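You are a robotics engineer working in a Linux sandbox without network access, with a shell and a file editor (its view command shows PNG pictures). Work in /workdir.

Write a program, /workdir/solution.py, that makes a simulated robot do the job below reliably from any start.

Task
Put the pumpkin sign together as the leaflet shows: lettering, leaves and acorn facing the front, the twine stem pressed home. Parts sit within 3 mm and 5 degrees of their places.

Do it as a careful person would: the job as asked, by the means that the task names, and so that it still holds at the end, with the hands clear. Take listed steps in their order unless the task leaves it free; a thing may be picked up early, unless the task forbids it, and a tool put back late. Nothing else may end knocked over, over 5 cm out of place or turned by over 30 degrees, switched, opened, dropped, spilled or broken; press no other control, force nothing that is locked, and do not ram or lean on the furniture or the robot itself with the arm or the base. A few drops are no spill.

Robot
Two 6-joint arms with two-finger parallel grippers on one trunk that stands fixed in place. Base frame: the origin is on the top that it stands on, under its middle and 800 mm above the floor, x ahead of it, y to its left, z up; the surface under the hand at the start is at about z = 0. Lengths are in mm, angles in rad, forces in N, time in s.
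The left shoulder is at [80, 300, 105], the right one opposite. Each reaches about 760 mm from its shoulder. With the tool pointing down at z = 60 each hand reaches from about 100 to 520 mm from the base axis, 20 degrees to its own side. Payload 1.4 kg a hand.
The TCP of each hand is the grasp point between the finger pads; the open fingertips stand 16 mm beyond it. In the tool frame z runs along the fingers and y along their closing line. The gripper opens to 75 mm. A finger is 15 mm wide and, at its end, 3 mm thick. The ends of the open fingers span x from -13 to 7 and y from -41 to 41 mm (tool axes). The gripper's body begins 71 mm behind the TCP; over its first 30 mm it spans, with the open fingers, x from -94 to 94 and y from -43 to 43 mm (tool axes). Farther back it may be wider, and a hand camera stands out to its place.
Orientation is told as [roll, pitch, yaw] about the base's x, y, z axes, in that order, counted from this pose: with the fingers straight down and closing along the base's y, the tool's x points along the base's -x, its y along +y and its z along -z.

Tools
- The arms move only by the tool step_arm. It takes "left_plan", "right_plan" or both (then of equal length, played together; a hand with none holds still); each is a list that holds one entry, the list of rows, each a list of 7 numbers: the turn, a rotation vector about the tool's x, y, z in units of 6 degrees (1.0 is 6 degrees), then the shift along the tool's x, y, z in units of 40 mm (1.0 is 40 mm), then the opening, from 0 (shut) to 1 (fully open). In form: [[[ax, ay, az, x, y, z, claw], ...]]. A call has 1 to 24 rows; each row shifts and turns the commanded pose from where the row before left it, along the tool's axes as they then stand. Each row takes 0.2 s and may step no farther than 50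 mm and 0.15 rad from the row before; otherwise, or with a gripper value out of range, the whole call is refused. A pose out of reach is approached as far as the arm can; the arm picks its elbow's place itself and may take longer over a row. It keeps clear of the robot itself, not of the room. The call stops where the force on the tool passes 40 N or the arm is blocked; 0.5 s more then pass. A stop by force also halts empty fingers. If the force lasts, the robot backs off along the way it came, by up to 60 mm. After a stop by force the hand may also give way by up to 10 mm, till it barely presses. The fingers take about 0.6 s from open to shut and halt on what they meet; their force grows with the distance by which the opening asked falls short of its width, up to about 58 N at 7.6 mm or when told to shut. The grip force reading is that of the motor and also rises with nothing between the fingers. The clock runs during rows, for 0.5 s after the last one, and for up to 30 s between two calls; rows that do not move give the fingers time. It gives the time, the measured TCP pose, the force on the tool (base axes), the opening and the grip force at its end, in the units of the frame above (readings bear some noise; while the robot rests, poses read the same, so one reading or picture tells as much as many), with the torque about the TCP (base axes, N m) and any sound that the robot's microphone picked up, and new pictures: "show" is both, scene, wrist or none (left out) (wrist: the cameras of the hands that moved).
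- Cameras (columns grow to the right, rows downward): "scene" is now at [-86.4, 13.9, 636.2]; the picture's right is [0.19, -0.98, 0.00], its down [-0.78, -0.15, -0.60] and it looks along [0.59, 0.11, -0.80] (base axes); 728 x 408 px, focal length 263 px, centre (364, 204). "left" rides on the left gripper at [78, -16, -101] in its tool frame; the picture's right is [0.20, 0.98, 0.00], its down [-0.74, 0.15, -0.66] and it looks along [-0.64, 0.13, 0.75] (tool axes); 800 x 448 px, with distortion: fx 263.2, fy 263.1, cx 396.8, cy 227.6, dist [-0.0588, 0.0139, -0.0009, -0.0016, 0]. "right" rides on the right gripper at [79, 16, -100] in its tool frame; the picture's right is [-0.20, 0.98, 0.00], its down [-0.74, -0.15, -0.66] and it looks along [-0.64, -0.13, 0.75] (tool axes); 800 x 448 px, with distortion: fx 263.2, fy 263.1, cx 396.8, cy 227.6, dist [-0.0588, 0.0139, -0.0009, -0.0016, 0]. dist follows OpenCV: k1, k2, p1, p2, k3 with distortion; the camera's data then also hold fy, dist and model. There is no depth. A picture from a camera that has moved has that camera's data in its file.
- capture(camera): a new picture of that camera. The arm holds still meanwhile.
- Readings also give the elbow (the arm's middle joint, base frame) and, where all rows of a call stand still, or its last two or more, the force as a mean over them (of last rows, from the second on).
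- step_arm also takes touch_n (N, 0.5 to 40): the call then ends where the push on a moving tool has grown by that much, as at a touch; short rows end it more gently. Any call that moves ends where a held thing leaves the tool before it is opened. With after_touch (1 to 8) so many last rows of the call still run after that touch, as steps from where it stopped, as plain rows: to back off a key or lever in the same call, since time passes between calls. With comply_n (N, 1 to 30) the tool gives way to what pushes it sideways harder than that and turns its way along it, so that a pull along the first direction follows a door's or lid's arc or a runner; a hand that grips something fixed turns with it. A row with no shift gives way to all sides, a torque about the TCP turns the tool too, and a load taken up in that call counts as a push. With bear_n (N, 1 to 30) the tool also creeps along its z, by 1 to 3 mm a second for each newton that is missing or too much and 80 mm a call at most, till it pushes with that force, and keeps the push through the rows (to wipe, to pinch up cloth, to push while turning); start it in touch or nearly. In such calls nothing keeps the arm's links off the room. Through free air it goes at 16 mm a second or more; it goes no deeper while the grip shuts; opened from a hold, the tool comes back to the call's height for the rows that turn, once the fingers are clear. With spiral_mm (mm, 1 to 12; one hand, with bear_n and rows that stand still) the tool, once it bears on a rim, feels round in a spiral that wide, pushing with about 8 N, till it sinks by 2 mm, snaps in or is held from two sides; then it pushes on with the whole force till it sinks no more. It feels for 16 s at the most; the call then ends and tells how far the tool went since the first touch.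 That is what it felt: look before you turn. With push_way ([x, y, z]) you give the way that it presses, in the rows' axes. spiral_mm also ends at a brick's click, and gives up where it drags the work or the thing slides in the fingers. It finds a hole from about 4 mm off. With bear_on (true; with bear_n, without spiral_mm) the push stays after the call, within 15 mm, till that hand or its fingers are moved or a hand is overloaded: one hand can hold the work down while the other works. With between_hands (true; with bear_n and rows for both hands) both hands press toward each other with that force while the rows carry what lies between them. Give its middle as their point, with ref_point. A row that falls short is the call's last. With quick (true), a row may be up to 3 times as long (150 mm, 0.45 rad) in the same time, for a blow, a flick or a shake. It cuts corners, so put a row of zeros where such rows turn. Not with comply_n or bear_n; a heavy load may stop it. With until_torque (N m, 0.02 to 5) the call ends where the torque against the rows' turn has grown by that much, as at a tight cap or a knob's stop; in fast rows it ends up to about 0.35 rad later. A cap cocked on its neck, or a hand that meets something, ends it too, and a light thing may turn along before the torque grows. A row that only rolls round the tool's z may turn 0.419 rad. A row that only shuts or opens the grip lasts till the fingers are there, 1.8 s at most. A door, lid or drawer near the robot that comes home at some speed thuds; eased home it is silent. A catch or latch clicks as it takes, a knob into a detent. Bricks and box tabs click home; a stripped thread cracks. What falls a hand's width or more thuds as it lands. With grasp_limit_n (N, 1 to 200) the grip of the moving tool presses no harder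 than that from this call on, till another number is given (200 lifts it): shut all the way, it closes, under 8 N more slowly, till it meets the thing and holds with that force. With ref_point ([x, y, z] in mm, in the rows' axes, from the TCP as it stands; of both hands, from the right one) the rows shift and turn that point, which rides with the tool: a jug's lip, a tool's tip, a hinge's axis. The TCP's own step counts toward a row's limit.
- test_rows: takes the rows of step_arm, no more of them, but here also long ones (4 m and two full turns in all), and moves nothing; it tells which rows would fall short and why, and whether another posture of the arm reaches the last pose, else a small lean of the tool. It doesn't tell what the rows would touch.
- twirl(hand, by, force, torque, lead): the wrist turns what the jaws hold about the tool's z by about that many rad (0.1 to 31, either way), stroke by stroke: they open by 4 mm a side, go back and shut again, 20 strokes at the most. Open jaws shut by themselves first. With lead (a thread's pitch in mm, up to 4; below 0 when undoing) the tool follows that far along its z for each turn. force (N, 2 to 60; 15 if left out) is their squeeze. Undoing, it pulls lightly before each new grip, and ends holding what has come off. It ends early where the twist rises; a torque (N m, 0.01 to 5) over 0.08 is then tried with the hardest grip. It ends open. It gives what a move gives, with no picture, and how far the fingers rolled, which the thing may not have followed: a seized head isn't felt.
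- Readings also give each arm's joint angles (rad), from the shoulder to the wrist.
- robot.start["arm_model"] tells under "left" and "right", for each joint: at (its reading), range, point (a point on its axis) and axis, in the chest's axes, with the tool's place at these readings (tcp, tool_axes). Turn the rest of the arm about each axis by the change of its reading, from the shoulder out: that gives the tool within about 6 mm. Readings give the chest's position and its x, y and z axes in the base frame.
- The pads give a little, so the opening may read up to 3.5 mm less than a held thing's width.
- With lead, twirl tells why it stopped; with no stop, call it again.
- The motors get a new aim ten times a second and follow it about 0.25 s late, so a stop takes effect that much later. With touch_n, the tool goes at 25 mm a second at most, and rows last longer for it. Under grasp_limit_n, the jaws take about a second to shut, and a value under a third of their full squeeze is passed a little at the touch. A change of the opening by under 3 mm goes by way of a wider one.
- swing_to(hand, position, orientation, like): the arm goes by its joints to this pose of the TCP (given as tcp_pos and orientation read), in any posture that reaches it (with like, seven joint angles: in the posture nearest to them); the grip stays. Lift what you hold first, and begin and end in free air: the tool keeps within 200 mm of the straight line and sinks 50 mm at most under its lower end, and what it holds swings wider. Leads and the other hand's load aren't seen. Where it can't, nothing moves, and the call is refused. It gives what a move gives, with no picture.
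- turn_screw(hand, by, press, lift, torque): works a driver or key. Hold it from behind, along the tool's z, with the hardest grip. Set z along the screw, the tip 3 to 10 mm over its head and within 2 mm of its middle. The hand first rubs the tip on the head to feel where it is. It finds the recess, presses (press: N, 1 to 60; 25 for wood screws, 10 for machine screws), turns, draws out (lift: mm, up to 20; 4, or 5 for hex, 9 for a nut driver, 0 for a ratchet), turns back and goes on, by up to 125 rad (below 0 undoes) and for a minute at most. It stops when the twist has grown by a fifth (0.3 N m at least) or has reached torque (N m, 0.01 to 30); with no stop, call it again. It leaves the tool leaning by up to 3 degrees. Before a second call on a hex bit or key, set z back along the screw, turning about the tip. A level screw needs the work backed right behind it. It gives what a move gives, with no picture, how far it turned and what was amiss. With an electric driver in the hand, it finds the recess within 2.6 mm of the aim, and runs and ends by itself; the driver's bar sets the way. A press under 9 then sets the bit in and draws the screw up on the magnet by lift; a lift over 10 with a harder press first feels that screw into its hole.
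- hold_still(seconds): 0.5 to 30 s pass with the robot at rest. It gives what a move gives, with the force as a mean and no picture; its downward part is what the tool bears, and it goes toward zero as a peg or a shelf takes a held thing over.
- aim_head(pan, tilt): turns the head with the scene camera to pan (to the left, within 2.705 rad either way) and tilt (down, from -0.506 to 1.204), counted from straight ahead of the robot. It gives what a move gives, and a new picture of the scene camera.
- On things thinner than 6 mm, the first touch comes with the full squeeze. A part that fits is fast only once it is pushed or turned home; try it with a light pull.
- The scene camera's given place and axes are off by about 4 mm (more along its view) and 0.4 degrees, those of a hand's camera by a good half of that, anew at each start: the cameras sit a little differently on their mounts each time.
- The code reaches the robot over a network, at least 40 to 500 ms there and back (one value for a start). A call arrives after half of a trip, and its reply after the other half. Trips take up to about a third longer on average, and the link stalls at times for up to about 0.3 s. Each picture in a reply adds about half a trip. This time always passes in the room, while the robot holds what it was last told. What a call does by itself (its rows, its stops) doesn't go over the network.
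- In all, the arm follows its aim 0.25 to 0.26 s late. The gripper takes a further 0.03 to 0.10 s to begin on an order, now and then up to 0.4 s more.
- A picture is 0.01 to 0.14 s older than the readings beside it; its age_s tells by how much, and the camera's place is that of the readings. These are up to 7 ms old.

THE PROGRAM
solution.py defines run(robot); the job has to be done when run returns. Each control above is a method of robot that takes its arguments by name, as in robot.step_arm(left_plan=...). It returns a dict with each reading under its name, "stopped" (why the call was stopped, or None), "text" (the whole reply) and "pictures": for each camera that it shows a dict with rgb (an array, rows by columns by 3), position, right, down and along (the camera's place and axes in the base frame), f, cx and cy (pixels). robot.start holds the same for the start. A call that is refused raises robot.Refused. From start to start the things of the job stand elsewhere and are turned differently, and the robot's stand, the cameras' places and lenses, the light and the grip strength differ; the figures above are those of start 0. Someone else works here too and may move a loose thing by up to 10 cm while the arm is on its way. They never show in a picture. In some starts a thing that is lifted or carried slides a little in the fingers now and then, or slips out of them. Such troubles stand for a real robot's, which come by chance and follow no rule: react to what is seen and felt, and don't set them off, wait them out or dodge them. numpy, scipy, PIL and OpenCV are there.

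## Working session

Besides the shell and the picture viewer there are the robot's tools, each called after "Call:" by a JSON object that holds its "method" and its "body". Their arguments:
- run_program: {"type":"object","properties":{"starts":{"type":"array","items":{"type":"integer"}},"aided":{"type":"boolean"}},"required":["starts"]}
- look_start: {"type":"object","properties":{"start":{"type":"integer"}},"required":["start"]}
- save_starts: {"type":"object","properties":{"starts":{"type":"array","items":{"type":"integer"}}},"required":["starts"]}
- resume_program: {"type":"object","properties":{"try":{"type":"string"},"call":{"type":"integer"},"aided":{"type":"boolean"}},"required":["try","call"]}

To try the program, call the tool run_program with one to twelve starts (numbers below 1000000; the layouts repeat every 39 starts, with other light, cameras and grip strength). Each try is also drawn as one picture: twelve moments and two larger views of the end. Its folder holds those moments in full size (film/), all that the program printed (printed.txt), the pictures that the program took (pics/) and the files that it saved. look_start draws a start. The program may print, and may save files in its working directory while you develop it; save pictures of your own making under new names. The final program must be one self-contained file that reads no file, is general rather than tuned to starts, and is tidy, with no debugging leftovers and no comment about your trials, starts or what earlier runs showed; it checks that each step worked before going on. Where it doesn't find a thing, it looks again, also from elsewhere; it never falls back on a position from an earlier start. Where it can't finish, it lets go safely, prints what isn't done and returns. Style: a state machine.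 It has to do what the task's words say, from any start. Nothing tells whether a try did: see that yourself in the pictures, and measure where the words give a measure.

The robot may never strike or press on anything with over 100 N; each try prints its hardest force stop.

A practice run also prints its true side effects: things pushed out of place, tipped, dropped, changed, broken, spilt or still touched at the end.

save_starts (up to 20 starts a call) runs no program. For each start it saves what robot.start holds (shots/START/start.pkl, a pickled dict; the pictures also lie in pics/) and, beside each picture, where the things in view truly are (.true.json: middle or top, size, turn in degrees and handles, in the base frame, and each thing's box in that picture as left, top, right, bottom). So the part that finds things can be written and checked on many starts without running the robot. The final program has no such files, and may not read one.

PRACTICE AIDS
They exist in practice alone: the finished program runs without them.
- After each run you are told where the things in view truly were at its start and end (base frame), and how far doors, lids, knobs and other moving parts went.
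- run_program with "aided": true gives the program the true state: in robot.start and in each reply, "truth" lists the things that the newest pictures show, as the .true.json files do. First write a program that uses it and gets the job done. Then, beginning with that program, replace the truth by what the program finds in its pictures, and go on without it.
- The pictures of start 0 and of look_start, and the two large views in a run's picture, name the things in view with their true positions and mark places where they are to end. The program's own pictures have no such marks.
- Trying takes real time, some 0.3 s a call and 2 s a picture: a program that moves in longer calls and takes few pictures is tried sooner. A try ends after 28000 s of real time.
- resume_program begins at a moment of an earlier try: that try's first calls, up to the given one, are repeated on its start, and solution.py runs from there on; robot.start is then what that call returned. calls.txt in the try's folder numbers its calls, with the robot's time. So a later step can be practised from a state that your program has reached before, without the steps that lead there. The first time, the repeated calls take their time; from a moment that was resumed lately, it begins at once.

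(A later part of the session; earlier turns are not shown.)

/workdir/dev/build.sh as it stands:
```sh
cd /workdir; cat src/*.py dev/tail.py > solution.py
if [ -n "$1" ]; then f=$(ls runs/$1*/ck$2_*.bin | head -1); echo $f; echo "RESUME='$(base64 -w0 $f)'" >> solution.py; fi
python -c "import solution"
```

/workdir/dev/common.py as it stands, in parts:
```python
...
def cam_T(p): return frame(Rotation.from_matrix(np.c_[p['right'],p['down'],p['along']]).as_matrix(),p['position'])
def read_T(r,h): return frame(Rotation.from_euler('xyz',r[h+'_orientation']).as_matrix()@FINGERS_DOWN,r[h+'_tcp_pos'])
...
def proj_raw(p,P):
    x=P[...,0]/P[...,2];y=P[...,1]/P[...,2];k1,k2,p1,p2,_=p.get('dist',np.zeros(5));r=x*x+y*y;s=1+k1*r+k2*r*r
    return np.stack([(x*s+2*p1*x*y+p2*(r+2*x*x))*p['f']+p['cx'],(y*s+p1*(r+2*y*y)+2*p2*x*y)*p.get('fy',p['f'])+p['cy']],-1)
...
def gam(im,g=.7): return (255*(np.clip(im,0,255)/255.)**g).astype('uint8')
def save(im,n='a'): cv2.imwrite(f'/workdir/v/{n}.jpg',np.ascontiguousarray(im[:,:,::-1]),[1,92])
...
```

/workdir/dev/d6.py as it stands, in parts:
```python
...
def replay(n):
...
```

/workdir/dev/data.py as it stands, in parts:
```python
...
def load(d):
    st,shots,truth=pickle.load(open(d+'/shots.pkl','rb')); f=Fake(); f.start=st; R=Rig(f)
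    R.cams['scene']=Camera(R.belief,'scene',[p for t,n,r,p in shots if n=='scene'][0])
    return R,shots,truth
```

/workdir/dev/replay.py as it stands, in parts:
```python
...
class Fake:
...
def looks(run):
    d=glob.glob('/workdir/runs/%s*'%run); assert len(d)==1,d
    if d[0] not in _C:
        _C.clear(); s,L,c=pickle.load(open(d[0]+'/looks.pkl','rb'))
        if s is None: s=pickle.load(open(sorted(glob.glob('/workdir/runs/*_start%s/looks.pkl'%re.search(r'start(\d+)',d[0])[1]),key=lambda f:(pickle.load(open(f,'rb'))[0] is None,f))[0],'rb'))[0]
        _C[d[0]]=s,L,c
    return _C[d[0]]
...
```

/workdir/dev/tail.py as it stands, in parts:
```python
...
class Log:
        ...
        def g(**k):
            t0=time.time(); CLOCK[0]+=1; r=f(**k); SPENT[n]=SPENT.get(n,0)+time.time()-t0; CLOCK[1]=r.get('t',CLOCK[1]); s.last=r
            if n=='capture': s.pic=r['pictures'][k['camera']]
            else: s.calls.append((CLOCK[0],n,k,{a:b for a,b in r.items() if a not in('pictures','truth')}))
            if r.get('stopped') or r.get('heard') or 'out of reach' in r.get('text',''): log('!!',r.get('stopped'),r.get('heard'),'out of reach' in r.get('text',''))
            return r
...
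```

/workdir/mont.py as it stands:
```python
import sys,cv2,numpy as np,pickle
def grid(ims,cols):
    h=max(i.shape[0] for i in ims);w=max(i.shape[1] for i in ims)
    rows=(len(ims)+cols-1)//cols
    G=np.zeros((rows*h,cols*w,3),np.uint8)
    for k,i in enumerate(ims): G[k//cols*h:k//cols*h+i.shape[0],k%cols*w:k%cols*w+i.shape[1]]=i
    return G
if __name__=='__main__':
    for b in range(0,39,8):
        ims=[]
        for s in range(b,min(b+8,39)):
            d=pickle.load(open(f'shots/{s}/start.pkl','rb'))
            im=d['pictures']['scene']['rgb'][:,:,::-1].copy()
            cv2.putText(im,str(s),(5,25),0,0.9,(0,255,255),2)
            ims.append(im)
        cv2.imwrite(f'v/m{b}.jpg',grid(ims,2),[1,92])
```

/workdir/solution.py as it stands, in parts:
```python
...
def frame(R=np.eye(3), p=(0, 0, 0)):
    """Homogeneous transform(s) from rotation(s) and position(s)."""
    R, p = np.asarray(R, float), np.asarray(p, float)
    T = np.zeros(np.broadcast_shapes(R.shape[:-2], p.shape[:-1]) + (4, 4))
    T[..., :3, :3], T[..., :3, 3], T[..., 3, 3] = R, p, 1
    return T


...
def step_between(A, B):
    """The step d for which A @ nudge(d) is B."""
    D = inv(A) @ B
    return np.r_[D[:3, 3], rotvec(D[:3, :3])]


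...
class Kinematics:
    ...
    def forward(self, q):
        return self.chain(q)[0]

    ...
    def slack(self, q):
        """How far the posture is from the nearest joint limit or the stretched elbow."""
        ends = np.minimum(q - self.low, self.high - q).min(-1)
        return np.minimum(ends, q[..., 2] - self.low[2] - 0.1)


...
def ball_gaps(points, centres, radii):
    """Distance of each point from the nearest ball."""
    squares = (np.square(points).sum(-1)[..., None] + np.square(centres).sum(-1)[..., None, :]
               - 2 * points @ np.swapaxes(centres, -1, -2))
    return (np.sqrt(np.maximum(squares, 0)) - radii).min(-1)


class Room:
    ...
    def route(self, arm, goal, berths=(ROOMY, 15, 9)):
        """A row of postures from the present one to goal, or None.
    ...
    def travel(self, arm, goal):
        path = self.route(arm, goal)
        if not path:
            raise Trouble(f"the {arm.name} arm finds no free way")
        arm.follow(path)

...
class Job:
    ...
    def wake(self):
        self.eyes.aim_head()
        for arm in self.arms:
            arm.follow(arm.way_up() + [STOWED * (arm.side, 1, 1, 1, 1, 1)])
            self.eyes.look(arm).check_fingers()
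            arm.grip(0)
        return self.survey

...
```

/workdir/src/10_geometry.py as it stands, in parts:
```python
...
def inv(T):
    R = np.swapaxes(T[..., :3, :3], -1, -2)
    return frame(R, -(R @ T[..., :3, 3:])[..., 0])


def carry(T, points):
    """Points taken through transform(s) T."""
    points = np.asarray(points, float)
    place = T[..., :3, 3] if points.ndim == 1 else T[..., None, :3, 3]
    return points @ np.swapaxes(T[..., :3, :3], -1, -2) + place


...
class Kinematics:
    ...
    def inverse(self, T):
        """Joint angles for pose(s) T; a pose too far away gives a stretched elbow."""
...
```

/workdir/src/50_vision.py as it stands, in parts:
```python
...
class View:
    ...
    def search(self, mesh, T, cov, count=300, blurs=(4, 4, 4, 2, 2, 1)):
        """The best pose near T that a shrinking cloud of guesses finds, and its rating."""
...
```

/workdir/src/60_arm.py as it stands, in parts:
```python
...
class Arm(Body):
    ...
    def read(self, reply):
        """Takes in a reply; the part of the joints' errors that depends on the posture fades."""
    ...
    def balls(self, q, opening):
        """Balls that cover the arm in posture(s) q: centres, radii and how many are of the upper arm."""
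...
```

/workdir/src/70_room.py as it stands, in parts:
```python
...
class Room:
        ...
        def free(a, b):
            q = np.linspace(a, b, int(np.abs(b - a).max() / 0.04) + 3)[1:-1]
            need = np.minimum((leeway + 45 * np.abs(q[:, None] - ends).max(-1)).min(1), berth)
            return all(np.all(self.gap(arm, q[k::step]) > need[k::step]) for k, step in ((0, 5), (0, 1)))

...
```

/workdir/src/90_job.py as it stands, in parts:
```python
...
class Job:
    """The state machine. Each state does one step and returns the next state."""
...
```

```bash
cd /workdir && cat > dev/e1.py <<'E'
exec(open('/workdir/dev/replay.py').read())
for run in ('018_start49','018_start75'):
    start,L,calls=looks(run)
    k=0
    for n,name,kk,r in calls:
        if 'out of reach' in r.get('text',''):
            k+=1
            if k<=3: print(run,n,r['text'][:1200]); print({h:np.array(v[0]).shape for h,v in kk.items() if 'plan' in h})
E
python dev/e1.py; cat dev/common.py | head -40 | cut -c1-220
```

```text
018_start49 138 t: 328.4
left_tcp_pos: [144.5, -74.5, 186.9]
left_orientation: [0.032, -0.365, -1.565]
left_wrist_force: [-0.6, 1.9, -2.4]
left_wrist_torque: [-0.18, 0.02, -0.02]
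left_width: 17.8
left_grip_force: 52.9
left_joint angles: [1.353, 0.293, 0.0, 1.237, 1.246, 1.527, -0.199]
left_elbow: [81.0, 205.9, 357.9]
right_tcp_pos: [301.5, -25.4, 115.2]
right_orientation: [-0.154, 0.51, -1.281]
right_wrist_force: [-3.6, -2.2, -1.4]
right_wrist_torque: [0.06, -0.01, 0.05]
right_width: 0.0
right_grip_force: 40.6
right_joint angles: [0.511, 0.305, 0.0, 1.688, 1.199, 1.042, 1.738]
right_elbow: [147.0, -250.9, 357.1]
right hand out of reach, approached as far as the arm can: row 2 (row 2: the arm would meet the other arm; short by 7.0 mm and 0.017 rad)
right joints allow a turn about the tool's z of: [0.175, 0.0]
chest position: [0.0, -0.1, 105.0]
chest axes: [[1.0, 0.0, 0.0], [0.0, 1.0, 0.0], [0.0, 0.0, 1.0]]
head pan, tilt: [0.0, 0.969]
{'right_plan': (2, 7)}
018_start49 139 t: 329.3
left_tcp_pos: [144.3, -74.0, 187.1]
left_orientation: [0.032, -0.361, -1.566]
left_wrist_force: [2.0, 1.0, -2.1]
left_wrist_torque: [-0.2, 0.03, -0.02]
left_width: 17.8
left_grip_force: 52.9
left_joint angles: [1.353, 0.295, 0.0, 1.237, 1.25, 1.527, -0.199]
left_elbow: [81.0, 205.9, 357.9]
left hand out of reach, approached as far as the arm can: row 1 (row 1: the arm would meet the other arm; short by 8.0 mm and 0.017 rad)
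right_tcp_pos: [301.6, -25.3, 115.2]
right_orientation: [-0.152, 0.512, -1.279]
right_wrist_force: [-1.2, -0.2, 0.2]
right_wrist_torque: [0.02, -0.02, 0.01]
right_width: 0.0
right_grip_force: 40.4
right_joint angles: [0.511, 0.305, 0.0, 1.688, 1.197, 1.042, 1.738]
right_elbow: [147.0, -250.9, 357.1]
left joints allow a turn about the tool's z of: [1.92, 0.0]
chest position: [0.0, -0.1, 105.0]
chest axes: [[1.0, 0.0, 0.0], [0.0, 1.0, 0.0], [0.0, 0.0, 1.0]]
head pan, tilt: [0.0, 0.969]
{'left_plan': (1, 7)}
018_start49 140 t: 330.2
left_tcp_pos: [144.5, -74.0, 187.1]
left_orientation: [0.032, -0.361, -1.566]
left_wrist_force: [0.5, 3.8, -4.3]
left_wrist_torque: [-0.2, 0.02, -0.01]
left_width: 17.8
left_grip_force: 52.7
left_joint angles: [1.353, 0.295, 0.0, 1.237, 1.25, 1.527, -0.199]
left_elbow: [81.0, 205.9, 357.9]
left hand out of reach, approached as far as the arm can: row 1 (row 1: the arm would meet the other arm; short by 12.0 mm and 0.0 rad)
right_tcp_pos: [301.6, -25.2, 115.2]
right_orientation: [-0.154, 0.511, -1.279]
right_wrist_force: [-0.5, -1.1, 0.1]
right_wrist_torque: [-0.01, -0.02, -0.01]
right_width: 0.0
right_grip_force: 40.5
right_joint angles: [0.511, 0.305, 0.0, 1.688, 1.197, 1.042, 1.738]
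right_elbow: [147.0, -250.9, 357.1]
left joints allow a turn about the tool's z of: [1.92, 0.0]
chest position: [0.0, -0.1, 105.0]
chest axes: [[1.0, 0.0, 0.0], [0.0, 1.0, 0.0], [0.0, 0.0, 1.0]]
head pan, tilt: [0.0, 0.969]
{'left_plan': (1, 7)}
018_start75 245 t: 591.1
left_tcp_pos: [311.3, 178.9, 333.5]
left_orientation: [-1.117, 0.178, 1.313]
left_wrist_force: [-0.9, -0.2, 2.0]
left_wrist_torque: [-0.03, 0.15, 0.02]
left_width: 0.0
left_grip_force: 39.8
left_joint angles: [0.232, -0.74, 0.0, 2.011, 0.75, 1.47, 1.719]
left_elbow: [-94.1, 336.1, 299.8]
left hand out of reach, approached as far as the arm can: row 20 (row 20: the arm would meet the other arm; short by 12.0 mm and 0.07 rad)
right_tcp_pos: [135.8, 40.1, 188.8]
right_orientation: [0.075, -0.251, 1.649]
right_wrist_force: [0.1, 0.6, -3.4]
right_wrist_torque: [0.13, 0.03, 0.0]
right_width: 17.8
right_grip_force: 51.9
right_joint angles: [1.319, 0.295, 0.0, 1.213, 1.419, 1.419, -0.323]
right_elbow: [83.9, -206.1, 358.0]
left joints allow a turn about the tool's z of: [0.0, -0.175]
chest position: [-0.1, -0.0, 105.0]
chest axes: [[1.0, 0.0, 0.0], [0.0, 1.0, 0.0], [0.0, 0.0, 1.0]]
head pan, tilt: [0.0, 0.97]
{'left_plan': (24, 7)}
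018_start75 247 t: 593.4
left_tcp_pos: [311.3, 178.8, 333.3]
left_orientation: [-1.115, 0.177, 1.313]
left_wrist_force: [0.6, 1.5, 1.4]
left_wrist_torque: [0.0, 0.09, -0.04]
left_width: 0.0
left_grip_force: 39.9
left_joint angles: [0.234, -0.742, 0.0, 2.011, 0.75, 1.471, 1.719]
left_elbow: [-94.0, 337.1, 300.0]
right_tcp_pos: [134.2, 40.8, 193.8]
right_orientation: [0.075, -0.25, 1.653]
right_wrist_force: [-0.8, -3.3, -5.6]
right_wrist_torque: [0.08, 0.0, 0.03]
right_width: 17.8
right_grip_force: 51.9
right_joint angles: [1.323, 0.305, 0.0, 1.178, 1.443, 1.419, -0.323]
right_elbow: [83.9, -204.1, 357.1]
right hand out of reach, approached as far as the arm can: row 1 (row 1: the arm would meet the other arm; short by 11.0 mm and 0.0 rad)
right joints allow a turn about the tool's z of: [0.0, -1.745]
chest position: [-0.1, -0.0, 105.0]
chest axes: [[1.0, 0.0, 0.0], [0.0, 1.0, 0.0], [0.0, 0.0, 1.0]]
head pan, tilt: [0.0, 0.97]
{'right_plan': (1, 7)}
018_start75 261 t: 625.0
left_tcp_pos: [243.0, 140.8, 239.1]
left_orientation: [-0.391, 0.527, 1.295]
left_wrist_force: [-1.2, -1.1, -3.1]
left_wrist_torque: [-0.09, -0.05, 0.02]
left_width: 0.0
left_grip_force: 40.4
left_joint angles: [0.199, -0.518, 0.0, 1.993, 1.262, 1.054, 1.709]
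left_elbow: [-49.0, 322.0, 334.0]
left hand out of reach, approached as far as the arm can: row 11 (row 11: the arm would meet the other arm; short by 18.0 mm and 0.087 rad)
right_tcp_pos: [136.7, 38.9, 189.0]
right_orientation: [0.08, -0.241, 1.644]
right_wrist_force: [-0.1, 2.2, -0.7]
right_wrist_torque: [0.11, -0.02, 0.01]
right_width: 17.8
right_grip_force: 51.9
right_joint angles: [1.314, 0.304, 0.0, 1.201, 1.435, 1.417, -0.323]
right_elbow: [85.0, -204.0, 357.0]
left joints allow a turn about the tool's z of: [0.0, -0.175]
chest position: [-0.1, -0.0, 105.0]
chest axes: [[1.0, 0.0, 0.0], [0.0, 1.0, 0.0], [0.0, 0.0, 1.0]]
head pan, tilt: [0.0, 0.97]
{'left_plan': (24, 7)}
import sys,os,pickle,json,glob,time
os.environ.setdefault('OMP_NUM_THREADS','1');os.environ.setdefault('OPENBLAS_NUM_THREADS','1')
sys.path.insert(0,'/workdir')
for _f in sorted(glob.glob('/workdir/src/*.py')): exec(compile(open(_f).read(),_f,'exec'))
from mont import grid as grid_
np.set_printoptions(suppress=True,linewidth=170,precision=3)
def cam_T(p): return frame(Rotation.from_matrix(np.c_[p['right'],p['down'],p['along']]).as_matrix(),p['position'])
def read_T(r,h): return frame(Rotation.from_euler('xyz',r[h+'_orientation']).as_matrix()@FINGERS_DOWN,r[h+'_tcp_pos'])
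def Km(p): return np.array([[p['f'],0,p['cx']],[0,p.get('fy',p['f']),p['cy']],[0,0,1.]])
def proj_raw(p,P):
    x=P[...,0]/P[...,2];y=P[...,1]/P[...,2];k1,k2,p1,p2,_=p.get('dist',np.zeros(5));r=x*x+y*y;s=1+k1*r+k2*r*r
    return np.stack([(x*s+2*p1*x*y+p2*(r+2*x*x))*p['f']+p['cx'],(y*s+p1*(r+2*y*y)+2*p2*x*y)*p.get('fy',p['f'])+p['cy']],-1)
def ortho(p,Tcam,Tplane,xr,yr,res):
    u,v=np.meshgrid(np.arange(xr[0],xr[1],res),np.arange(yr[1],yr[0],-res))
    P=carry(inv(Tcam)@Tplane,np.c_[u.ravel(),v.ravel(),0*u.ravel()]); uv=proj_raw(p,P).astype('f4'); uv[P[:,2]<10]=-9
    uv=uv.reshape(u.shape+(2,)); return cv2.remap(p['rgb'],uv[...,0],uv[...,1],cv2.INTER_CUBIC)
def gam(im,g=.7): return (255*(np.clip(im,0,255)/255.)**g).astype('uint8')
def save(im,n='a'): cv2.imwrite(f'/workdir/v/{n}.jpg',np.ascontiguousarray(im[:,:,::-1]),[1,92])
def draw(view,rgb,things,z=2,crop=None,size=None,flip=True):
    im=cv2.resize(gam(rgb),None,fx=z,fy=z,interpolation=cv2.INTER_CUBIC); c=view.camera
    for t in things:
        if isinstance(t,tuple): mesh,T=t
        else:
            if not t.known: continue
            view.attend(t); mesh,T=t.shape,t.seen_from(c)[0]
        m=Marks(view,mesh,T,2.5/min(z,2)*1.5)
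        for u in (c.project(carry(T,m.places))+.5)*z-.5: cv2.circle(im,(int(round(u[0])),int(round(u[1]))),1 if z>2 else 0,(0,255,0),-1)
    if crop is not None:
        u=np.clip(c.project(carry(inv(c.pose()),crop))*z,np.array(size)/2,np.array(im.shape[1::-1])-np.array(size)/2); im=cv2.getRectSubPix(im,size,(float(int(u[0])),float(int(u[1]))))
    return np.ascontiguousarray(im[::-1,::-1]) if flip and c.parent else im
def log(*a): pass
```

View /workdir/runs/018_start49/film.png

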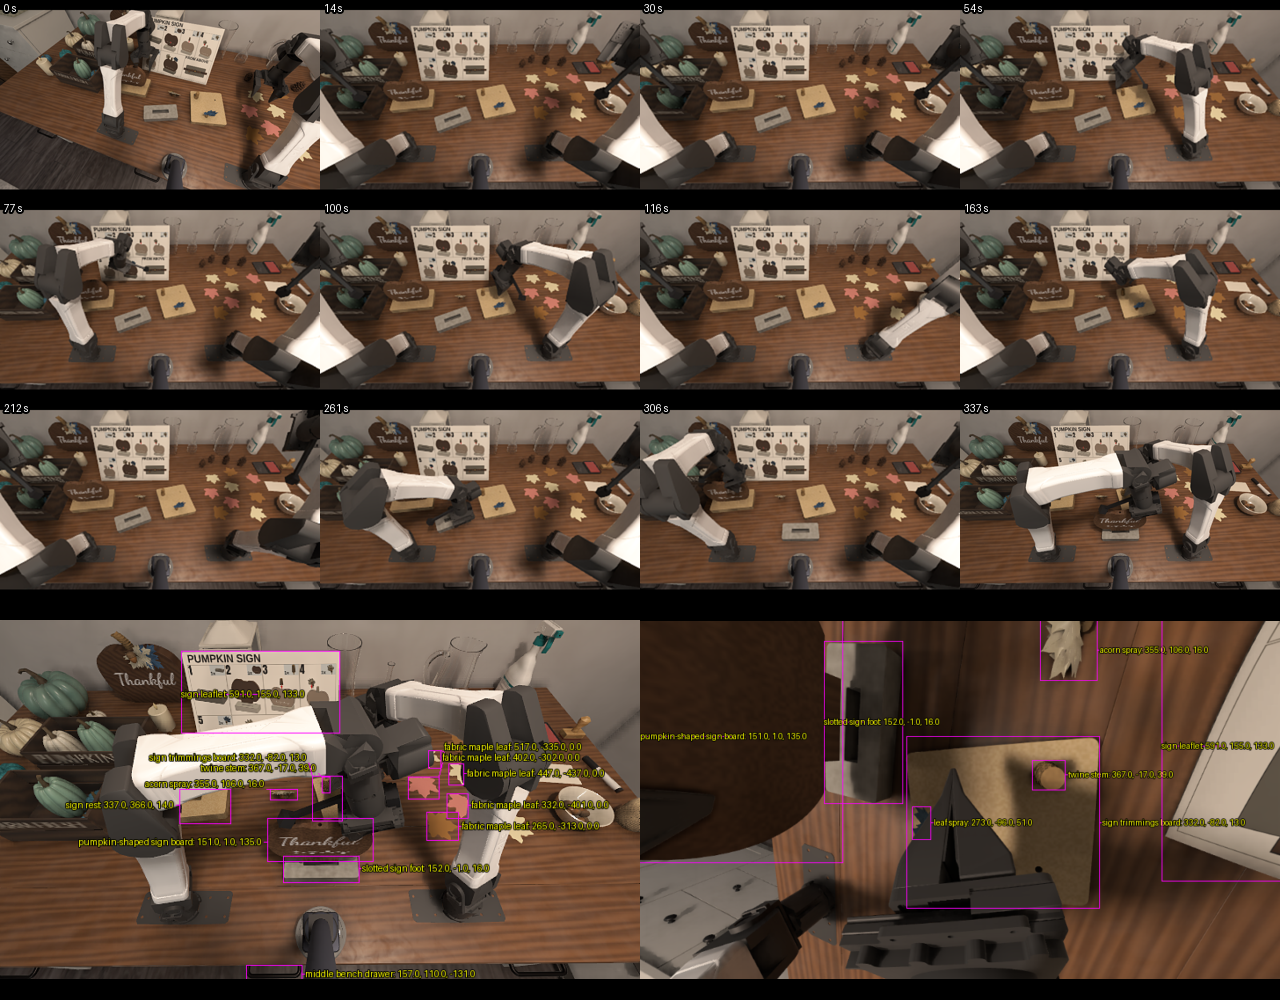

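```bash
cd /workdir && cat > dev/e2.py <<'E'
exec(open('/workdir/dev/replay.py').read())
names=['base','sh','u1','u2','u3','elb','f0','f1','f2','f3','wr','link','kn','cam']+['palm']*9+['m1','m2','c1','c2']+['fing']*30
rows=[]
for d in sorted(glob.glob('/workdir/runs/01[5-8]_*')):
    run=os.path.basename(d)
    try: start,L,calls=pickle.load(open(d+'/looks.pkl','rb'))
    except Exception as e: continue
    if start is None: continue
    job=Job(Fake(start)); 
    for a in job.arms: a.kinematics=a.nominal
    for n,name,kk,r in calls:
        if 'left_tcp_pos' not in r: continue
        B=[a.balls(a.nominal.inverse(read_T(r,a.name)),r[a.name+'_width']) for a in job.arms]
        D=np.linalg.norm(B[0][0][:,None]-B[1][0][None],axis=2)-B[0][1][:,None]-B[1][1][None]
        i,j=np.unravel_index(D.argmin(),D.shape)
        met='meet' in r['text']
        rows.append((run,n,met,D.min(),names[i],names[j],B,re.findall(r'the arm would meet[^;]*',r['text'])))
print(len(rows))
for x in rows:
    if x[2]: print(x[:6],x[7])
print()
seen=set()
for x in sorted(rows,key=lambda x:x[3]):
    if not x[2] and (x[0],x[4],x[5]) not in seen and x[3]<45: seen.add((x[0],x[4],x[5])); print(x[0],x[1],'%.0f'%x[3],x[4],x[5])
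pickle.dump(rows,open('/tmp/armrows.pkl','wb'))
E
python dev/e2.py 2>&1 | cut -c1-150 | head -90
```

```text
8364
('016_start12', 352, True, np.float64(51.59355561126949), 'fing', 'fing') ["the arm would meet the robot's body"]
('018_start49', 138, True, np.float64(66.56886808213432), 'palm', 'elb') ['the arm would meet the other arm']
('018_start49', 139, True, np.float64(66.73649040613222), 'palm', 'elb') ['the arm would meet the other arm']
('018_start49', 140, True, np.float64(66.40572566026205), 'palm', 'elb') ['the arm would meet the other arm']
('018_start49', 141, True, np.float64(66.3564857523408), 'palm', 'elb') ['the arm would meet the other arm']
('018_start49', 142, True, np.float64(66.34683293887605), 'palm', 'elb') ['the arm would meet the other arm']
('018_start49', 143, True, np.float64(66.30739452550785), 'palm', 'elb') ['the arm would meet the other arm']
('018_start49', 144, True, np.float64(66.29608886588494), 'palm', 'elb') ['the arm would meet the other arm']
('018_start49', 145, True, np.float64(66.20904730827058), 'palm', 'elb') ['the arm would meet the other arm']
('018_start49', 146, True, np.float64(66.1599053555309), 'palm', 'elb') ['the arm would meet the other arm']
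('018_start49', 147, True, np.float64(66.16906553982676), 'palm', 'elb') ['the arm would meet the other arm']
('018_start49', 148, True, np.float64(66.19768480389192), 'palm', 'elb') ['the arm would meet the other arm']
('018_start75', 245, True, np.float64(47.176861312829416), 'cam', 'link') ['the arm would meet the other arm']
('018_start75', 247, True, np.float64(46.43167187225792), 'cam', 'kn') ['the arm would meet the other arm']
('018_start75', 261, True, np.float64(38.299509840353494), 'cam', 'kn') ['the arm would meet the other arm']
('018_start75', 262, True, np.float64(38.53587459457644), 'cam', 'kn') ['the arm would meet the other arm']
('018_start75', 265, True, np.float64(43.03803037392822), 'cam', 'kn') ['the arm would meet the other arm']
('018_start75', 266, True, np.float64(42.80514370781252), 'cam', 'kn') ['the arm would meet the other arm']
('018_start75', 267, True, np.float64(42.80041890176372), 'cam', 'kn') ['the arm would meet the other arm']
('018_start75', 268, True, np.float64(42.79578415040734), 'cam', 'kn') ['the arm would meet the other arm']

017_start58 252 -23 cam cam
018_start97 710 -6 cam fing
018_start75 197 -5 cam cam
018_start61 354 -2 fing fing
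017_start41 270 -0 fing fing
016_start26 269 1 fing fing
018_start99 344 2 fing fing
017_start54 307 2 fing cam
017_start45 286 3 fing fing
017_start54 310 7 palm cam
018_start61 217 9 cam fing
018_start61 612 10 palm fing
018_start99 207 11 cam fing
017_start54 313 11 fing fing
017_start59 395 14 fing fing
018_start97 1023 14 fing fing
017_start41 465 18 fing cam
017_start45 326 19 palm cam
018_start66 286 21 palm cam
016_start12 297 23 fing fing
017_start59 380 25 cam palm
016_start26 258 25 cam fing
016_start0 433 25 fing fing
017_start45 344 26 fing cam
016_start12 240 29 fing cam
016_start4 353 30 fing palm
018_start97 158 30 elb palm
018_start66 289 31 fing cam
017_start45 278 31 cam palm
018_start93 206 31 cam fing
016_start4 350 32 fing fing
018_start75 223 32 elb palm
016_start26 220 32 palm fing
018_start66 153 33 cam fing
018_start61 335 34 palm cam
018_start93 324 36 fing fing
018_start97 108 36 cam cam
018_start97 164 37 palm fing
016_start0 420 37 fing cam
016_start26 322 37 fing cam
017_start64 411 38 fing fing
017_start41 319 40 palm cam
017_start59 458 40 fing cam
017_start54 540 41 cam fing
018_start75 263 41 cam kn
016_start26 308 41 palm cam
018_start66 213 42 fing fing
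017_start54 534 42 cam palm
016_start0 418 42 cam c2
018_start93 202 43 cam palm
016_start4 291 43 palm cam
018_start75 218 43 fing wr
018_start76 133 43 fing fing
017_start45 413 44 cam fing
016_start4 499 44 cam fing
017_start41 260 45 elb fing
016_start4 306 45 fing cam
```

```bash
cd /workdir && cat > dev/e3.py <<'E'
exec(open('/workdir/dev/replay.py').read())
names=['base','sh','u1','u2','u3','elb','f0','f1','f2','f3','wr','link','kn','cam']+['palm']*9+['m1','m2','c1','c2']+['fing']*30
rows=pickle.load(open('/tmp/armrows.pkl','rb'))
U=list(dict.fromkeys(names)); idx=[[k for k,n in enumerate(names) if n==u] for u in U]
def table(B):
    D=np.linalg.norm(B[0][0][:,None]-B[1][0][None],axis=2)-B[0][1][:,None]-B[1][1][None]
    return np.array([[D[np.ix_(a,b)].min() for b in idx] for a in idx])
ok=np.array([table(x[6]) for x in rows if not x[2] and x[3]<120 and not (x[0]=='018_start75' and 244<x[1]) and not (x[0]=='018_start49' and x[1]>136)])
ok=np.minimum(ok,ok.transpose(0,2,1)).min(0)
for x in rows:
    if x[2] and x[1] in (138,245,261,268):
        T=table(x[6]); o=np.dstack(np.unravel_index(np.argsort(T.ravel()),T.shape))[0][:26]
        print(x[:2],' '.join('%s-%s %.0f(%.0f)'%(U[i],U[j],T[i,j],ok[i,j]) for i,j in o))
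print(U[4:]); print(ok[4:,4:].round().astype(int))
E
python dev/e3.py
```

```text
('018_start49', 138) palm-elb 67(30) fing-u3 70(54) palm-u3 72(46) palm-f2 72(65) fing-elb 74(33) palm-f1 75(66) fing-u2 83(67) fing-f2 88(57) m1-elb 88(63) fing-f1 89(60) kn-f1 90(100) palm-u2 90(67) m2-elb 92(68) kn-elb 93(71) m2-f1 94(112) m1-f1 96(104) kn-f2 96(103) m1-f2 97(99) m2-f2 97(114) palm-f3 98(73) link-f1 103(98) m1-u3 103(73) palm-f0 104(68) kn-f0 106(89) link-elb 111(89) link-f2 112(105)
('018_start75', 245) cam-link 47(70) cam-kn 49(56) cam-wr 56(80) cam-m2 69(46) c2-kn 81(95) cam-m1 87(31) c2-link 88(100) c2-m2 93(89) c2-palm 96(46) cam-palm 97(3) palm-palm 101(21) c2-wr 102(89) c2-m1 102(72) cam-f3 104(74) palm-fing 115(10) c2-fing 116(36) fing-palm 116(10) c1-palm 117(51) c1-kn 117(118) cam-fing 120(-6) c1-m2 126(106) palm-kn 126(49) c1-link 126(114) palm-m1 127(44) palm-m2 128(46) fing-fing 131(-2)
('018_start75', 261) cam-kn 38(56) cam-link 48(70) cam-m2 51(46) fing-palm 52(10) palm-palm 54(21) fing-fing 60(-2) palm-fing 60(10) c2-palm 62(46) cam-m1 63(31) cam-palm 66(3) cam-wr 67(80) c2-kn 71(95) c2-m2 75(89) c2-m1 78(72) c1-palm 79(51) c2-fing 80(36) c2-link 88(100) cam-fing 89(-6) fing-m1 90(39) palm-m1 91(44) m1-palm 91(44) c1-fing 93(38) m1-fing 98(39) palm-m2 102(46) fing-m2 103(43) c1-m1 105(79)
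('018_start75', 268) cam-kn 43(56) cam-palm 49(3) cam-m2 49(46) c2-palm 53(46) cam-m1 55(31) cam-link 59(70) palm-palm 63(21) fing-palm 64(10) palm-fing 66(10) fing-fing 67(-2) c2-fing 68(36) cam-fing 71(-6) c1-palm 78(51) c2-m1 78(72) c2-m2 81(89) cam-wr 82(80) c2-kn 82(95) c1-fing 88(38) m1-palm 97(44) m1-fing 102(39) palm-m1 103(44) c2-link 103(100) fing-m1 103(39) c1-m1 110(79) m2-palm 111(46) c1-m2 116(106)
['u3', 'elb', 'f0', 'f1', 'f2', 'f3', 'wr', 'link', 'kn', 'cam', 'palm', 'm1', 'm2', 'c1', 'c2', 'fing']
[[302 236 248 199 157 127 106 101  98  76  46  73  88 117 103  54]
 [236 228 231 188 154 122 101  89  71  77  30  63  68 129 118  33]
 [248 231 254 217 183 144 107  95  89 110  68  98  95 141 156  60]
 [199 188 217 227 189 149 100  98 100 115  66 104 112 171 163  60]
 [157 154 183 189 210 154 109 105 103  85  65  99 114 167 137  57]
 [127 122 144 149 154 175 138 130 126  74  73 112 134 154 125  67]
 [106 101 107 100 109 138 126 117 112  80  65 105 120 105  89  43]
 [101  89  95  98 105 130 117 110 100  70  52  93 102 114 100  54]
 [ 98  71  89 100 103 126 112 100  91  56  49  83  89 118  95  46]
 [ 76  77 110 115  85  74  80  70  56 -23   3  31  46  43  15  -6]
 [ 46  30  68  66  65  73  65  52  49   3  21  44  46  51  46  10]
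 [ 73  63  98 104  99 112 105  93  83  31  44  73  82  79  72  39]
 [ 88  68  95 112 114 134 120 102  89  46  46  82 102 106  89  43]
 [117 129 141 171 167 154 105 114 118  43  51  79 106 116  84  38]
 [103 118 156 163 137 125  89 100  95  15  46  72  89  84  52  36]
 [ 54  33  60  60  57  67  43  54  46  -6  10  39  43  38  36  -2]]
```

```bash
cd /workdir && ls runs/018_start49/film runs/018_start49/pics | tail -22 | tr '\n' ' '; cat > dev/e4.py <<'E'
exec(open('/workdir/dev/replay.py').read())
start,L,calls=looks('018_start49')
job=Job(Fake(start)); r=calls[-1][3]
pic=[l for l in L if l['cam']=='scene'][-1]['pic']
f=sorted(glob.glob('/workdir/runs/018_start49/film/*'))
print(f[-4:])
im=cv2.imread([x for x in f if 'scene' in x or True][-1])[:,:,::-1]; print(im.shape)
z=4; s=im.shape[1]/728; im=cv2.resize(gam(im,.6),None,fx=z/s,fy=z/s,interpolation=cv2.INTER_CUBIC); raw=im.copy()
for a in job.arms:
    c,rad=a.balls(a.nominal.inverse(read_T(r,a.name)),r[a.name+'_width']); P=carry(inv(cam_T(pic)),c); uv=proj_raw(pic,P)*z
    for u,p,ra in list(zip(uv,P,rad))[:27]: cv2.circle(im,tuple(int(v) for v in u),int(ra/p[2]*pic['f']*z),(0,255,0) if a.name=='left' else (255,255,0),1)
save(np.concatenate([raw[150:1050,1100:2300][:,:800],im[150:1050,1100:2300][:,:800]],1))
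E
python dev/e4.py
```

```text
102_left.json 102_left.png 106_left.json 106_left.png 109_left.json 109_left.png 118_left.json 118_left.png 121_left.json 121_left.png 132_left.json 132_left.png 137_left.json 137_left.png 141_left.json 141_left.png 146_left.json 146_left.png 159_left.json 159_left.png 160_scene.json 160_scene.png ['/workdir/runs/018_start49/film/08_212s.png', '/workdir/runs/018_start49/film/09_261s.png', '/workdir/runs/018_start49/film/10_306s.png', '/workdir/runs/018_start49/film/11_337s.png']
(400, 640, 3)
```

View /workdir/v/a.jpg

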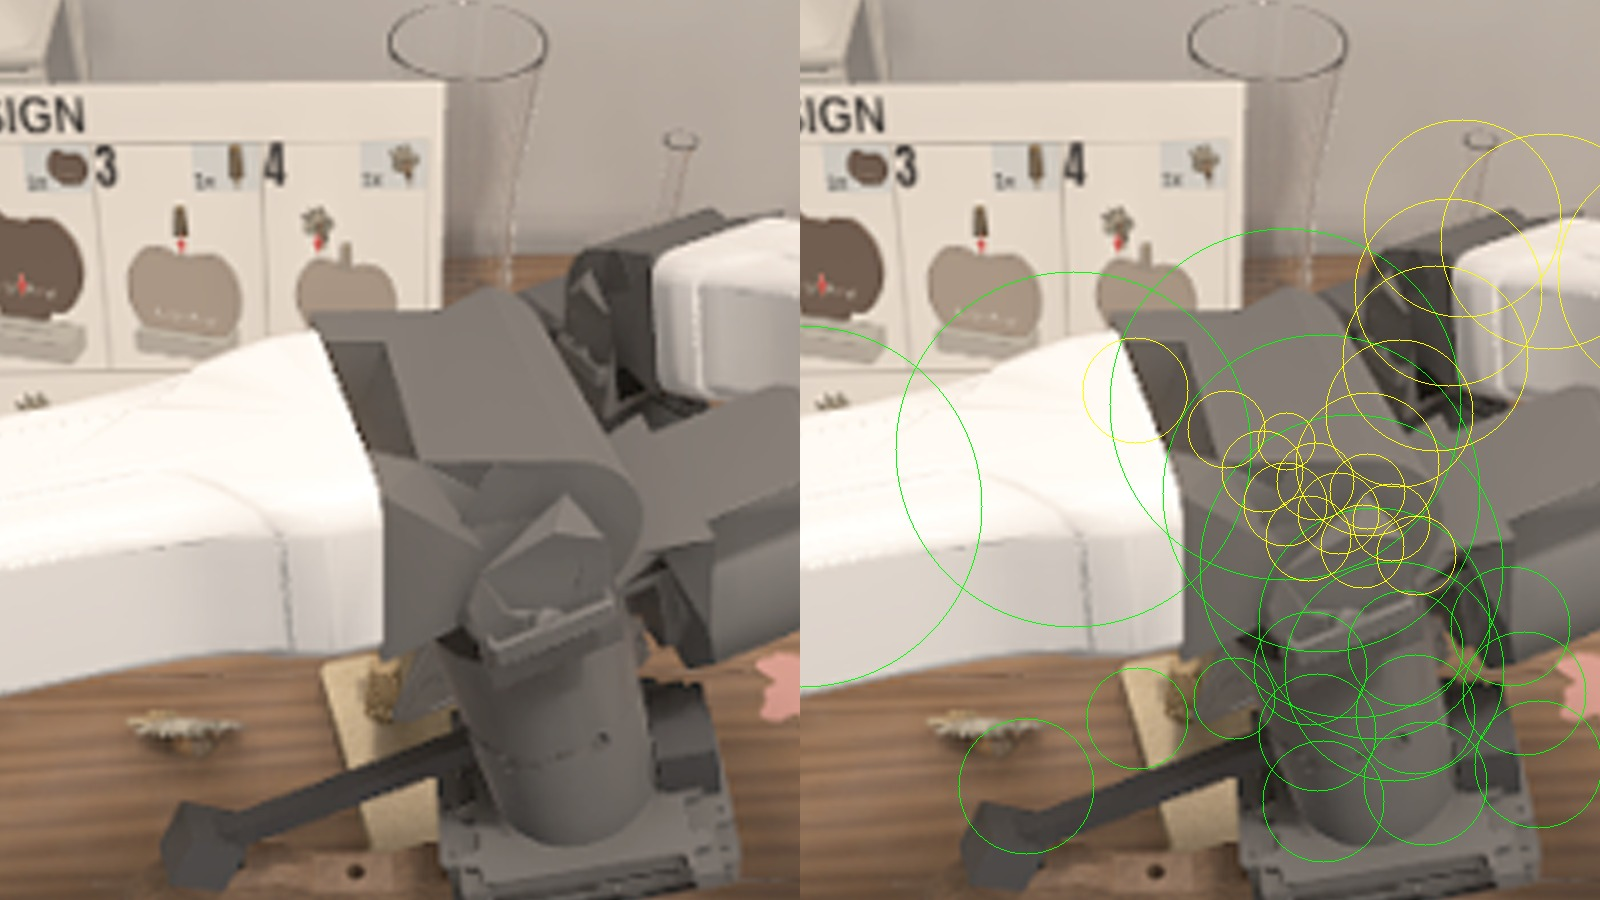

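```bash
cd /workdir && cat > dev/probe_tail.py <<'E'

import pickle,time
def log(*a): pass
def checkpoint(*a): pass
def run(robot):
    job=Job(robot); job.wake(); L,R=job.arms; rng=np.random.default_rng(1); out=[]
    def gap(qa,qb):
        (a,ra),(b,rb)=L.balls(qa,0),R.balls(qb,0)
        return (ball_gaps(b,a,ra)-rb).min(-1)
    def draw(arm,lo,hi,n=4000):
        T=frame(Rotation.random(n,rng).as_matrix(),rng.uniform(lo,hi,(n,3))); q=arm.nominal.inverse(T)
        c,r=arm.balls(q,0)
        return q[(arm.nominal.slack(q)>0.2)&((c[...,2]-r)[:,5:].min(1)>150)&(c[...,0].max(1)<400)&(c[:,5:,0].min(1)>40)]
    for k in range(8):
        for q in draw(L,(130,-80,190),(330,80,300)):
            if job.room.route(L,q): break
        job.room.travel(L,q); r=robot.hold_still(seconds=0.5); L.read(r); R.read(r)
        ql=L.nominal.inverse(L.aim); C=draw(R,(120,-250,160),(400,150,420),40000); g=gap(ql,C); C=C[g<10]
        for n in range(100):
            q1=C[rng.integers(len(C))]; q0=R.nominal.inverse(R.aim)
            way=np.linspace(q0,q1,200); g=gap(ql,way); first=max(np.argmax(g<150),3); 
            qs=np.r_[np.linspace(q0,way[first],5)[1:],np.linspace(way[first],q1,21)[1:]]
            T=R.aim; rows=[]
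            for P in R.nominal.forward(qs):
                s=step_between(T,P); rows.append(np.r_[s[3:]/math.radians(6),s[:3]/40,0].tolist()); T=P
            try: t=robot.test_rows(right_plan=[rows])
            except robot.Refused as e: t={'text':'REFUSED '+str(e)}
            out.append((ql,L.angles,qs,t['text']))
            if n==0: print(t)
        pickle.dump((robot.start,out),open('probe.pkl','wb'))
E
cat src/*.py dev/probe_tail.py > solution.py; python -c "import solution"
```

```text
(no output)
```

Call:
{"method": "run_program", "body": {"starts": [49]}}

```text
start 49: the program ran to its end; ended at 173 s after 830 calls; force stops 0; side effects: none; picture: runs/019_start49/film.png
truly, at the start (base frame, mm): slotted sign foot middle [219.0, 136.0, 16.0], turned -67.0 degrees; pumpkin-shaped sign board middle [337.0, 365.0, 87.0], turned -84.0 degrees; acorn spray middle [355.0, 106.0, 16.0], turned -27.0 degrees; leaf spray middle [273.0, -96.0, 51.0], turned -76.0 degrees; twine stem middle [367.0, -17.0, 39.0], turned 14.0 degrees; fabric maple leaf middle [402.0, -302.0, 0.0], its own corners [[419.0, -342.0, 0.0], [423.0, -264.0, 0.0], [379.0, -258.0, 0.0], [374.0, -343.0, 0.0]], 100% lying open; sign rest middle [337.0, 366.0, 14.0], turned -84.0 degrees; fabric maple leaf middle [517.0, -335.0, 0.0], its own corners [[538.0, -374.0, 0.0], [535.0, -295.0, 0.0], [490.0, -294.0, 0.0], [493.0, -379.0, 0.0]], 100% lying open; fabric maple leaf middle [332.0, -401.0, 0.0], its own corners [[334.0, -445.0, 0.0], [366.0, -372.0, 0.0], [326.0, -351.0, 0.0], [292.0, -430.0, 0.0]], 100% lying open; fabric maple leaf middle [265.0, -313.0, 0.0], its own corners [[306.0, -299.0, 0.0], [228.0, -289.0, 0.0], [219.0, -333.0, 0.0], [304.0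, -344.0, 0.0]], 100% lying open; fabric maple leaf middle [447.0, -437.0, 0.0], its own corners [[452.0, -481.0, 0.0], [479.0, -407.0, 0.0], [438.0, -388.0, 0.0], [408.0, -468.0, 0.0]], 100% lying open; sign leaflet middle [591.0, 155.0, 133.0], turned -90.0 degrees; large pine cone middle [625.0, -284.0, 31.0], turned 0.0 degrees; sign trimmings board middle [332.0, -82.0, 13.0], turned -76.0 degrees; fabric maple leaf middle [565.0, -469.0, 0.0], its own corners [[532.0, -440.0, 0.0], [562.0, -513.0, 0.0], [605.0, -498.0, 0.0], [572.0, -419.0, 0.0]], 100% lying open; fabric maple leaf middle [259.0, -508.0, 0.0], its own corners [[302.0, -509.0, 0.0], [233.0, -472.0, 0.0], [209.0, -510.0, 0.0], [285.0, -550.0, 0.0]], 100% lying open
truly, at the end (base frame, mm): slotted sign foot middle [219.0, 136.0, 16.0], turned -67.0 degrees; pumpkin-shaped sign board middle [337.0, 365.0, 87.0], turned -84.0 degrees; acorn spray middle [355.0, 106.0, 16.0], turned -27.0 degrees; leaf spray middle [273.0, -96.0, 51.0], turned -76.0 degrees; twine stem middle [367.0, -17.0, 39.0], turned 14.0 degrees; sign trimmings board middle [332.0, -82.0, 13.0], turned -76.0 degrees; sign leaflet middle [591.0, 155.0, 133.0], turned -90.0 degrees; fabric maple leaf middle [332.0, -401.0, 0.0], its own corners [[334.0, -445.0, 0.0], [366.0, -372.0, 0.0], [326.0, -351.0, 0.0], [292.0, -430.0, 0.0]], 100% lying open; fabric maple leaf middle [265.0, -313.0, 0.0], its own corners [[306.0, -299.0, 0.0], [228.0, -289.0, 0.0], [219.0, -333.0, 0.0], [304.0, -344.0, 0.0]], 100% lying open; fabric maple leaf middle [259.0, -508.0, 0.0], its own corners [[302.0, -509.0, 0.0], [233.0, -472.0, 0.0], [209.0, -510.0, 0.0], [285.0, -550.0, 0.0]], 100% lying open; fabric maple leaf middle [402.0, -302.0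, 0.0], its own corners [[419.0, -342.0, 0.0], [423.0, -264.0, 0.0], [379.0, -258.0, 0.0], [374.0, -343.0, 0.0]], 100% lying open; sign rest middle [337.0, 366.0, 14.0], turned -84.0 degrees; fabric maple leaf middle [447.0, -437.0, 0.0], its own corners [[452.0, -481.0, 0.0], [479.0, -407.0, 0.0], [438.0, -388.0, 0.0], [408.0, -468.0, 0.0]], 100% lying open; middle bench drawer middle [157.0, 110.0, -131.0], slid to 0.0 (shut 0.0, open 360.0); fabric maple leaf middle [517.0, -335.0, 0.0], its own corners [[538.0, -374.0, 0.0], [535.0, -295.0, 0.0], [490.0, -294.0, 0.0], [493.0, -379.0, 0.0]], 100% lying open
truly, parts that move: middle bench drawer slides from 0 (shut) to 360 (open) mm: 0 at the start, 0 to 0 on the way, 0 at the end
reach': '', 'pictures': {}}
{'stopped': None, 'text': 'right hand would fall short: row 19, 20, 21, 22, 23, 24 (row 19: the arm would meet the other arm; short by 16.0 mm and 0.052 rad; no clear posture reaches the last pose from here; it does with the tool turned by [0.192, -0.157, -0.087] rad about the base axes)', 'right hand would fall short': 'row 19, 20, 21, 22, 23, 24 (row 19: the arm would meet the other arm; short by 16.0 mm and 0.052 rad; no clear posture reaches the last pose from here; it does with the tool turned by [0.192, -0.157, -0.087] rad about the base axes)', 'pictures': {}}
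{'stopped': None, 'text': 'right hand would fall short: row 21, 22, 23, 24 (row 21: the arm would meet the other arm; short by 14.0 mm and 0.052 rad; no clear posture reaches the last pose from here)', 'right hand would fall short': 'row 21, 22, 23, 24 (row 21: the arm would meet the other arm; short by 14.0 mm and 0.052 rad; no clear posture reaches the last pose from here)', 'pictures': {}}
{'stopped': None, 'text': 'right hand would fall short: row 23, 24 (row 23: the arm would meet the other arm; short by 15.0 mm and 0.017 rad; no clear posture reaches the last pose from here; it does with the tool turned by [0.052, 0.0, 0.262] rad about the base axes)', 'right hand would fall short': 'row 23, 24 (row 23: the arm would meet the other arm; short by 15.0 mm and 0.017 rad; no clear posture reaches the last pose from here; it does with the tool turned by [0.052, 0.0, 0.262] rad about the base axes)', 'pictures': {}}
{'stopped': None, 'text': 'right hand would fall short: row 23, 24 (row 23: the arm would meet the other arm; short by 22.0 mm and 0.035 rad; no clear posture reaches the last pose from here; it does with the tool turned by [0.087, 0.175, 0.175] rad about the base axes)', 'right hand would fall short': 'row 23, 24 (row 23: the arm would meet the other arm; short by 22.0 mm and 0.035 rad; no clear posture reaches the last pose from here; it does with the tool turned by [0.087, 0.175, 0.175] rad about the base axes)', 'pictures': {}}
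{'stopped': None, 'text': 'right hand would fall short: row 16, 17, 18, 19, 20, 21, 22, 23, 24 (row 16: the arm would meet the other arm; short by 4.0 mm and 0.0 rad; another posture of the arm reaches the last pose)', 'right hand would fall short': 'row 16, 17, 18, 19, 20, 21, 22, 23, 24 (row 16: the arm would meet the other arm; short by 4.0 mm and 0.0 rad; another posture of the arm reaches the last pose)', 'pictures': {}}
```

```bash
cd /workdir && sh dev/build.sh; cat > dev/e5.py <<'E'
exec(open('/workdir/dev/replay.py').read())
names=['base','sh','u1','u2','u3','elb','f0','f1','f2','f3','wr','link','kn','cam']+['palm']*9+['m1','m2','c1','c2']+['fing']*30
start,out=pickle.load(open('/workdir/runs/019_start49/probe.pkl','rb')); job=Job(Fake(start)); L,R=job.arms
for a in job.arms: a.kinematics=a.nominal
print(Counter(re.sub(r'[-\d.]+','',(re.findall(r'\(row \d+: ([^;]*)',t) or [t[:40]])[0]) for *_,t in out))
pts=[];free=[]
for ql,qm,qs,t in out:
    m=re.search(r'\(row (\d+): the arm would meet the other arm; short by ([\d.]+) mm and ([\d.]+)',t)
    if m:
        k=int(m[1])-1
        if k<4: continue
        T=R.nominal.forward(qs[k-1:k+1]); d=np.linalg.norm(T[1,:3,3]-T[0,:3,3]); f=np.clip(float(m[2])/max(d,1e-3),0,1)
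        pts.append((ql,qm,qs[k-1],qs[k],qs[k]+(qs[k-1]-qs[k])*f)); 
    elif 'short' not in t and 'REFUSED' not in t: free.append((ql,qm,qs[-1]))
pts=np.array(pts); free=np.array(free); print(pts.shape,free.shape)
def D(qa,qb):
    (a,ra),(b,rb)=L.balls(qa,0),R.balls(qb,0); return np.linalg.norm(a[...,:,None,:]-b[...,None,:,:],axis=-1)-ra[:,None]-rb
d=D(pts[:,0],pts[:,4]); g=d.min((1,2)); print(np.percentile(g,[0,5,25,50,75,90,95,99,100]))
w=[(names[i],names[j]) for i,j in (np.unravel_index(x.argmin(),x.shape) for x in d)]
for k,c in Counter(w).most_common(24): x=g[[v==k for v in w]]; print(k,c,np.percentile(x,[0,25,50,75,100]).round())
pickle.dump((start,pts,free),open('/tmp/pts.pkl','wb'))
E
python dev/e5.py
```

```text
Counter({'the arm would meet the other arm': 504, 'every row is in reach': 296})
(504, 5, 6) (296, 3, 6)
[-51.876 -38.427 -25.165 -15.079  -1.676  16.358  24.206  34.755  46.174]
('palm', 'palm') 95 [-40. -30. -23.  -1.  35.]
('fing', 'kn') 46 [-20. -14. -11.  -4.  28.]
('palm', 'kn') 43 [-21. -15.  -8.   6.  42.]
('fing', 'palm') 36 [-32. -23. -20. -14.  25.]
('fing', 'cam') 26 [-29. -23. -19.  -7.   7.]
('palm', 'fing') 26 [-32. -24. -19. -10.  11.]
('fing', 'm1') 20 [-47. -37. -29. -17.   1.]
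('palm', 'cam') 18 [-38. -29. -23.   4.  19.]
('m1', 'palm') 18 [-47. -43. -39. -33.   4.]
('m1', 'fing') 14 [-41. -36. -30. -20.  -3.]
('palm', 'm1') 14 [-50. -40. -33. -30.  -8.]
('m1', 'cam') 11 [-52. -40. -38. -35. -10.]
('kn', 'cam') 7 [-13.  -0.   7.  33.  46.]
('wr', 'palm') 7 [-3. -2. -1. 12. 26.]
('palm', 'c2') 7 [-25. -23. -19. -13.  -0.]
('wr', 'kn') 6 [-9. -3. -2.  2. 21.]
('cam', 'palm') 6 [-29. -26. -11.   3.  14.]
('palm', 'link') 5 [-16.  -9.   0.   4.   6.]
('palm', 'wr') 5 [-2.  2.  4.  4. 32.]
('fing', 'link') 5 [-4.  0.  1.  4.  7.]
('m2', 'cam') 5 [-26. -25. -24. -23. -13.]
('m2', 'fing') 5 [-17. -14. -13. -11.  -8.]
('c2', 'kn') 4 [-25. -21. -17. -12.  -3.]
('wr', 'cam') 4 [-8. -5.  2. 12. 20.]
```

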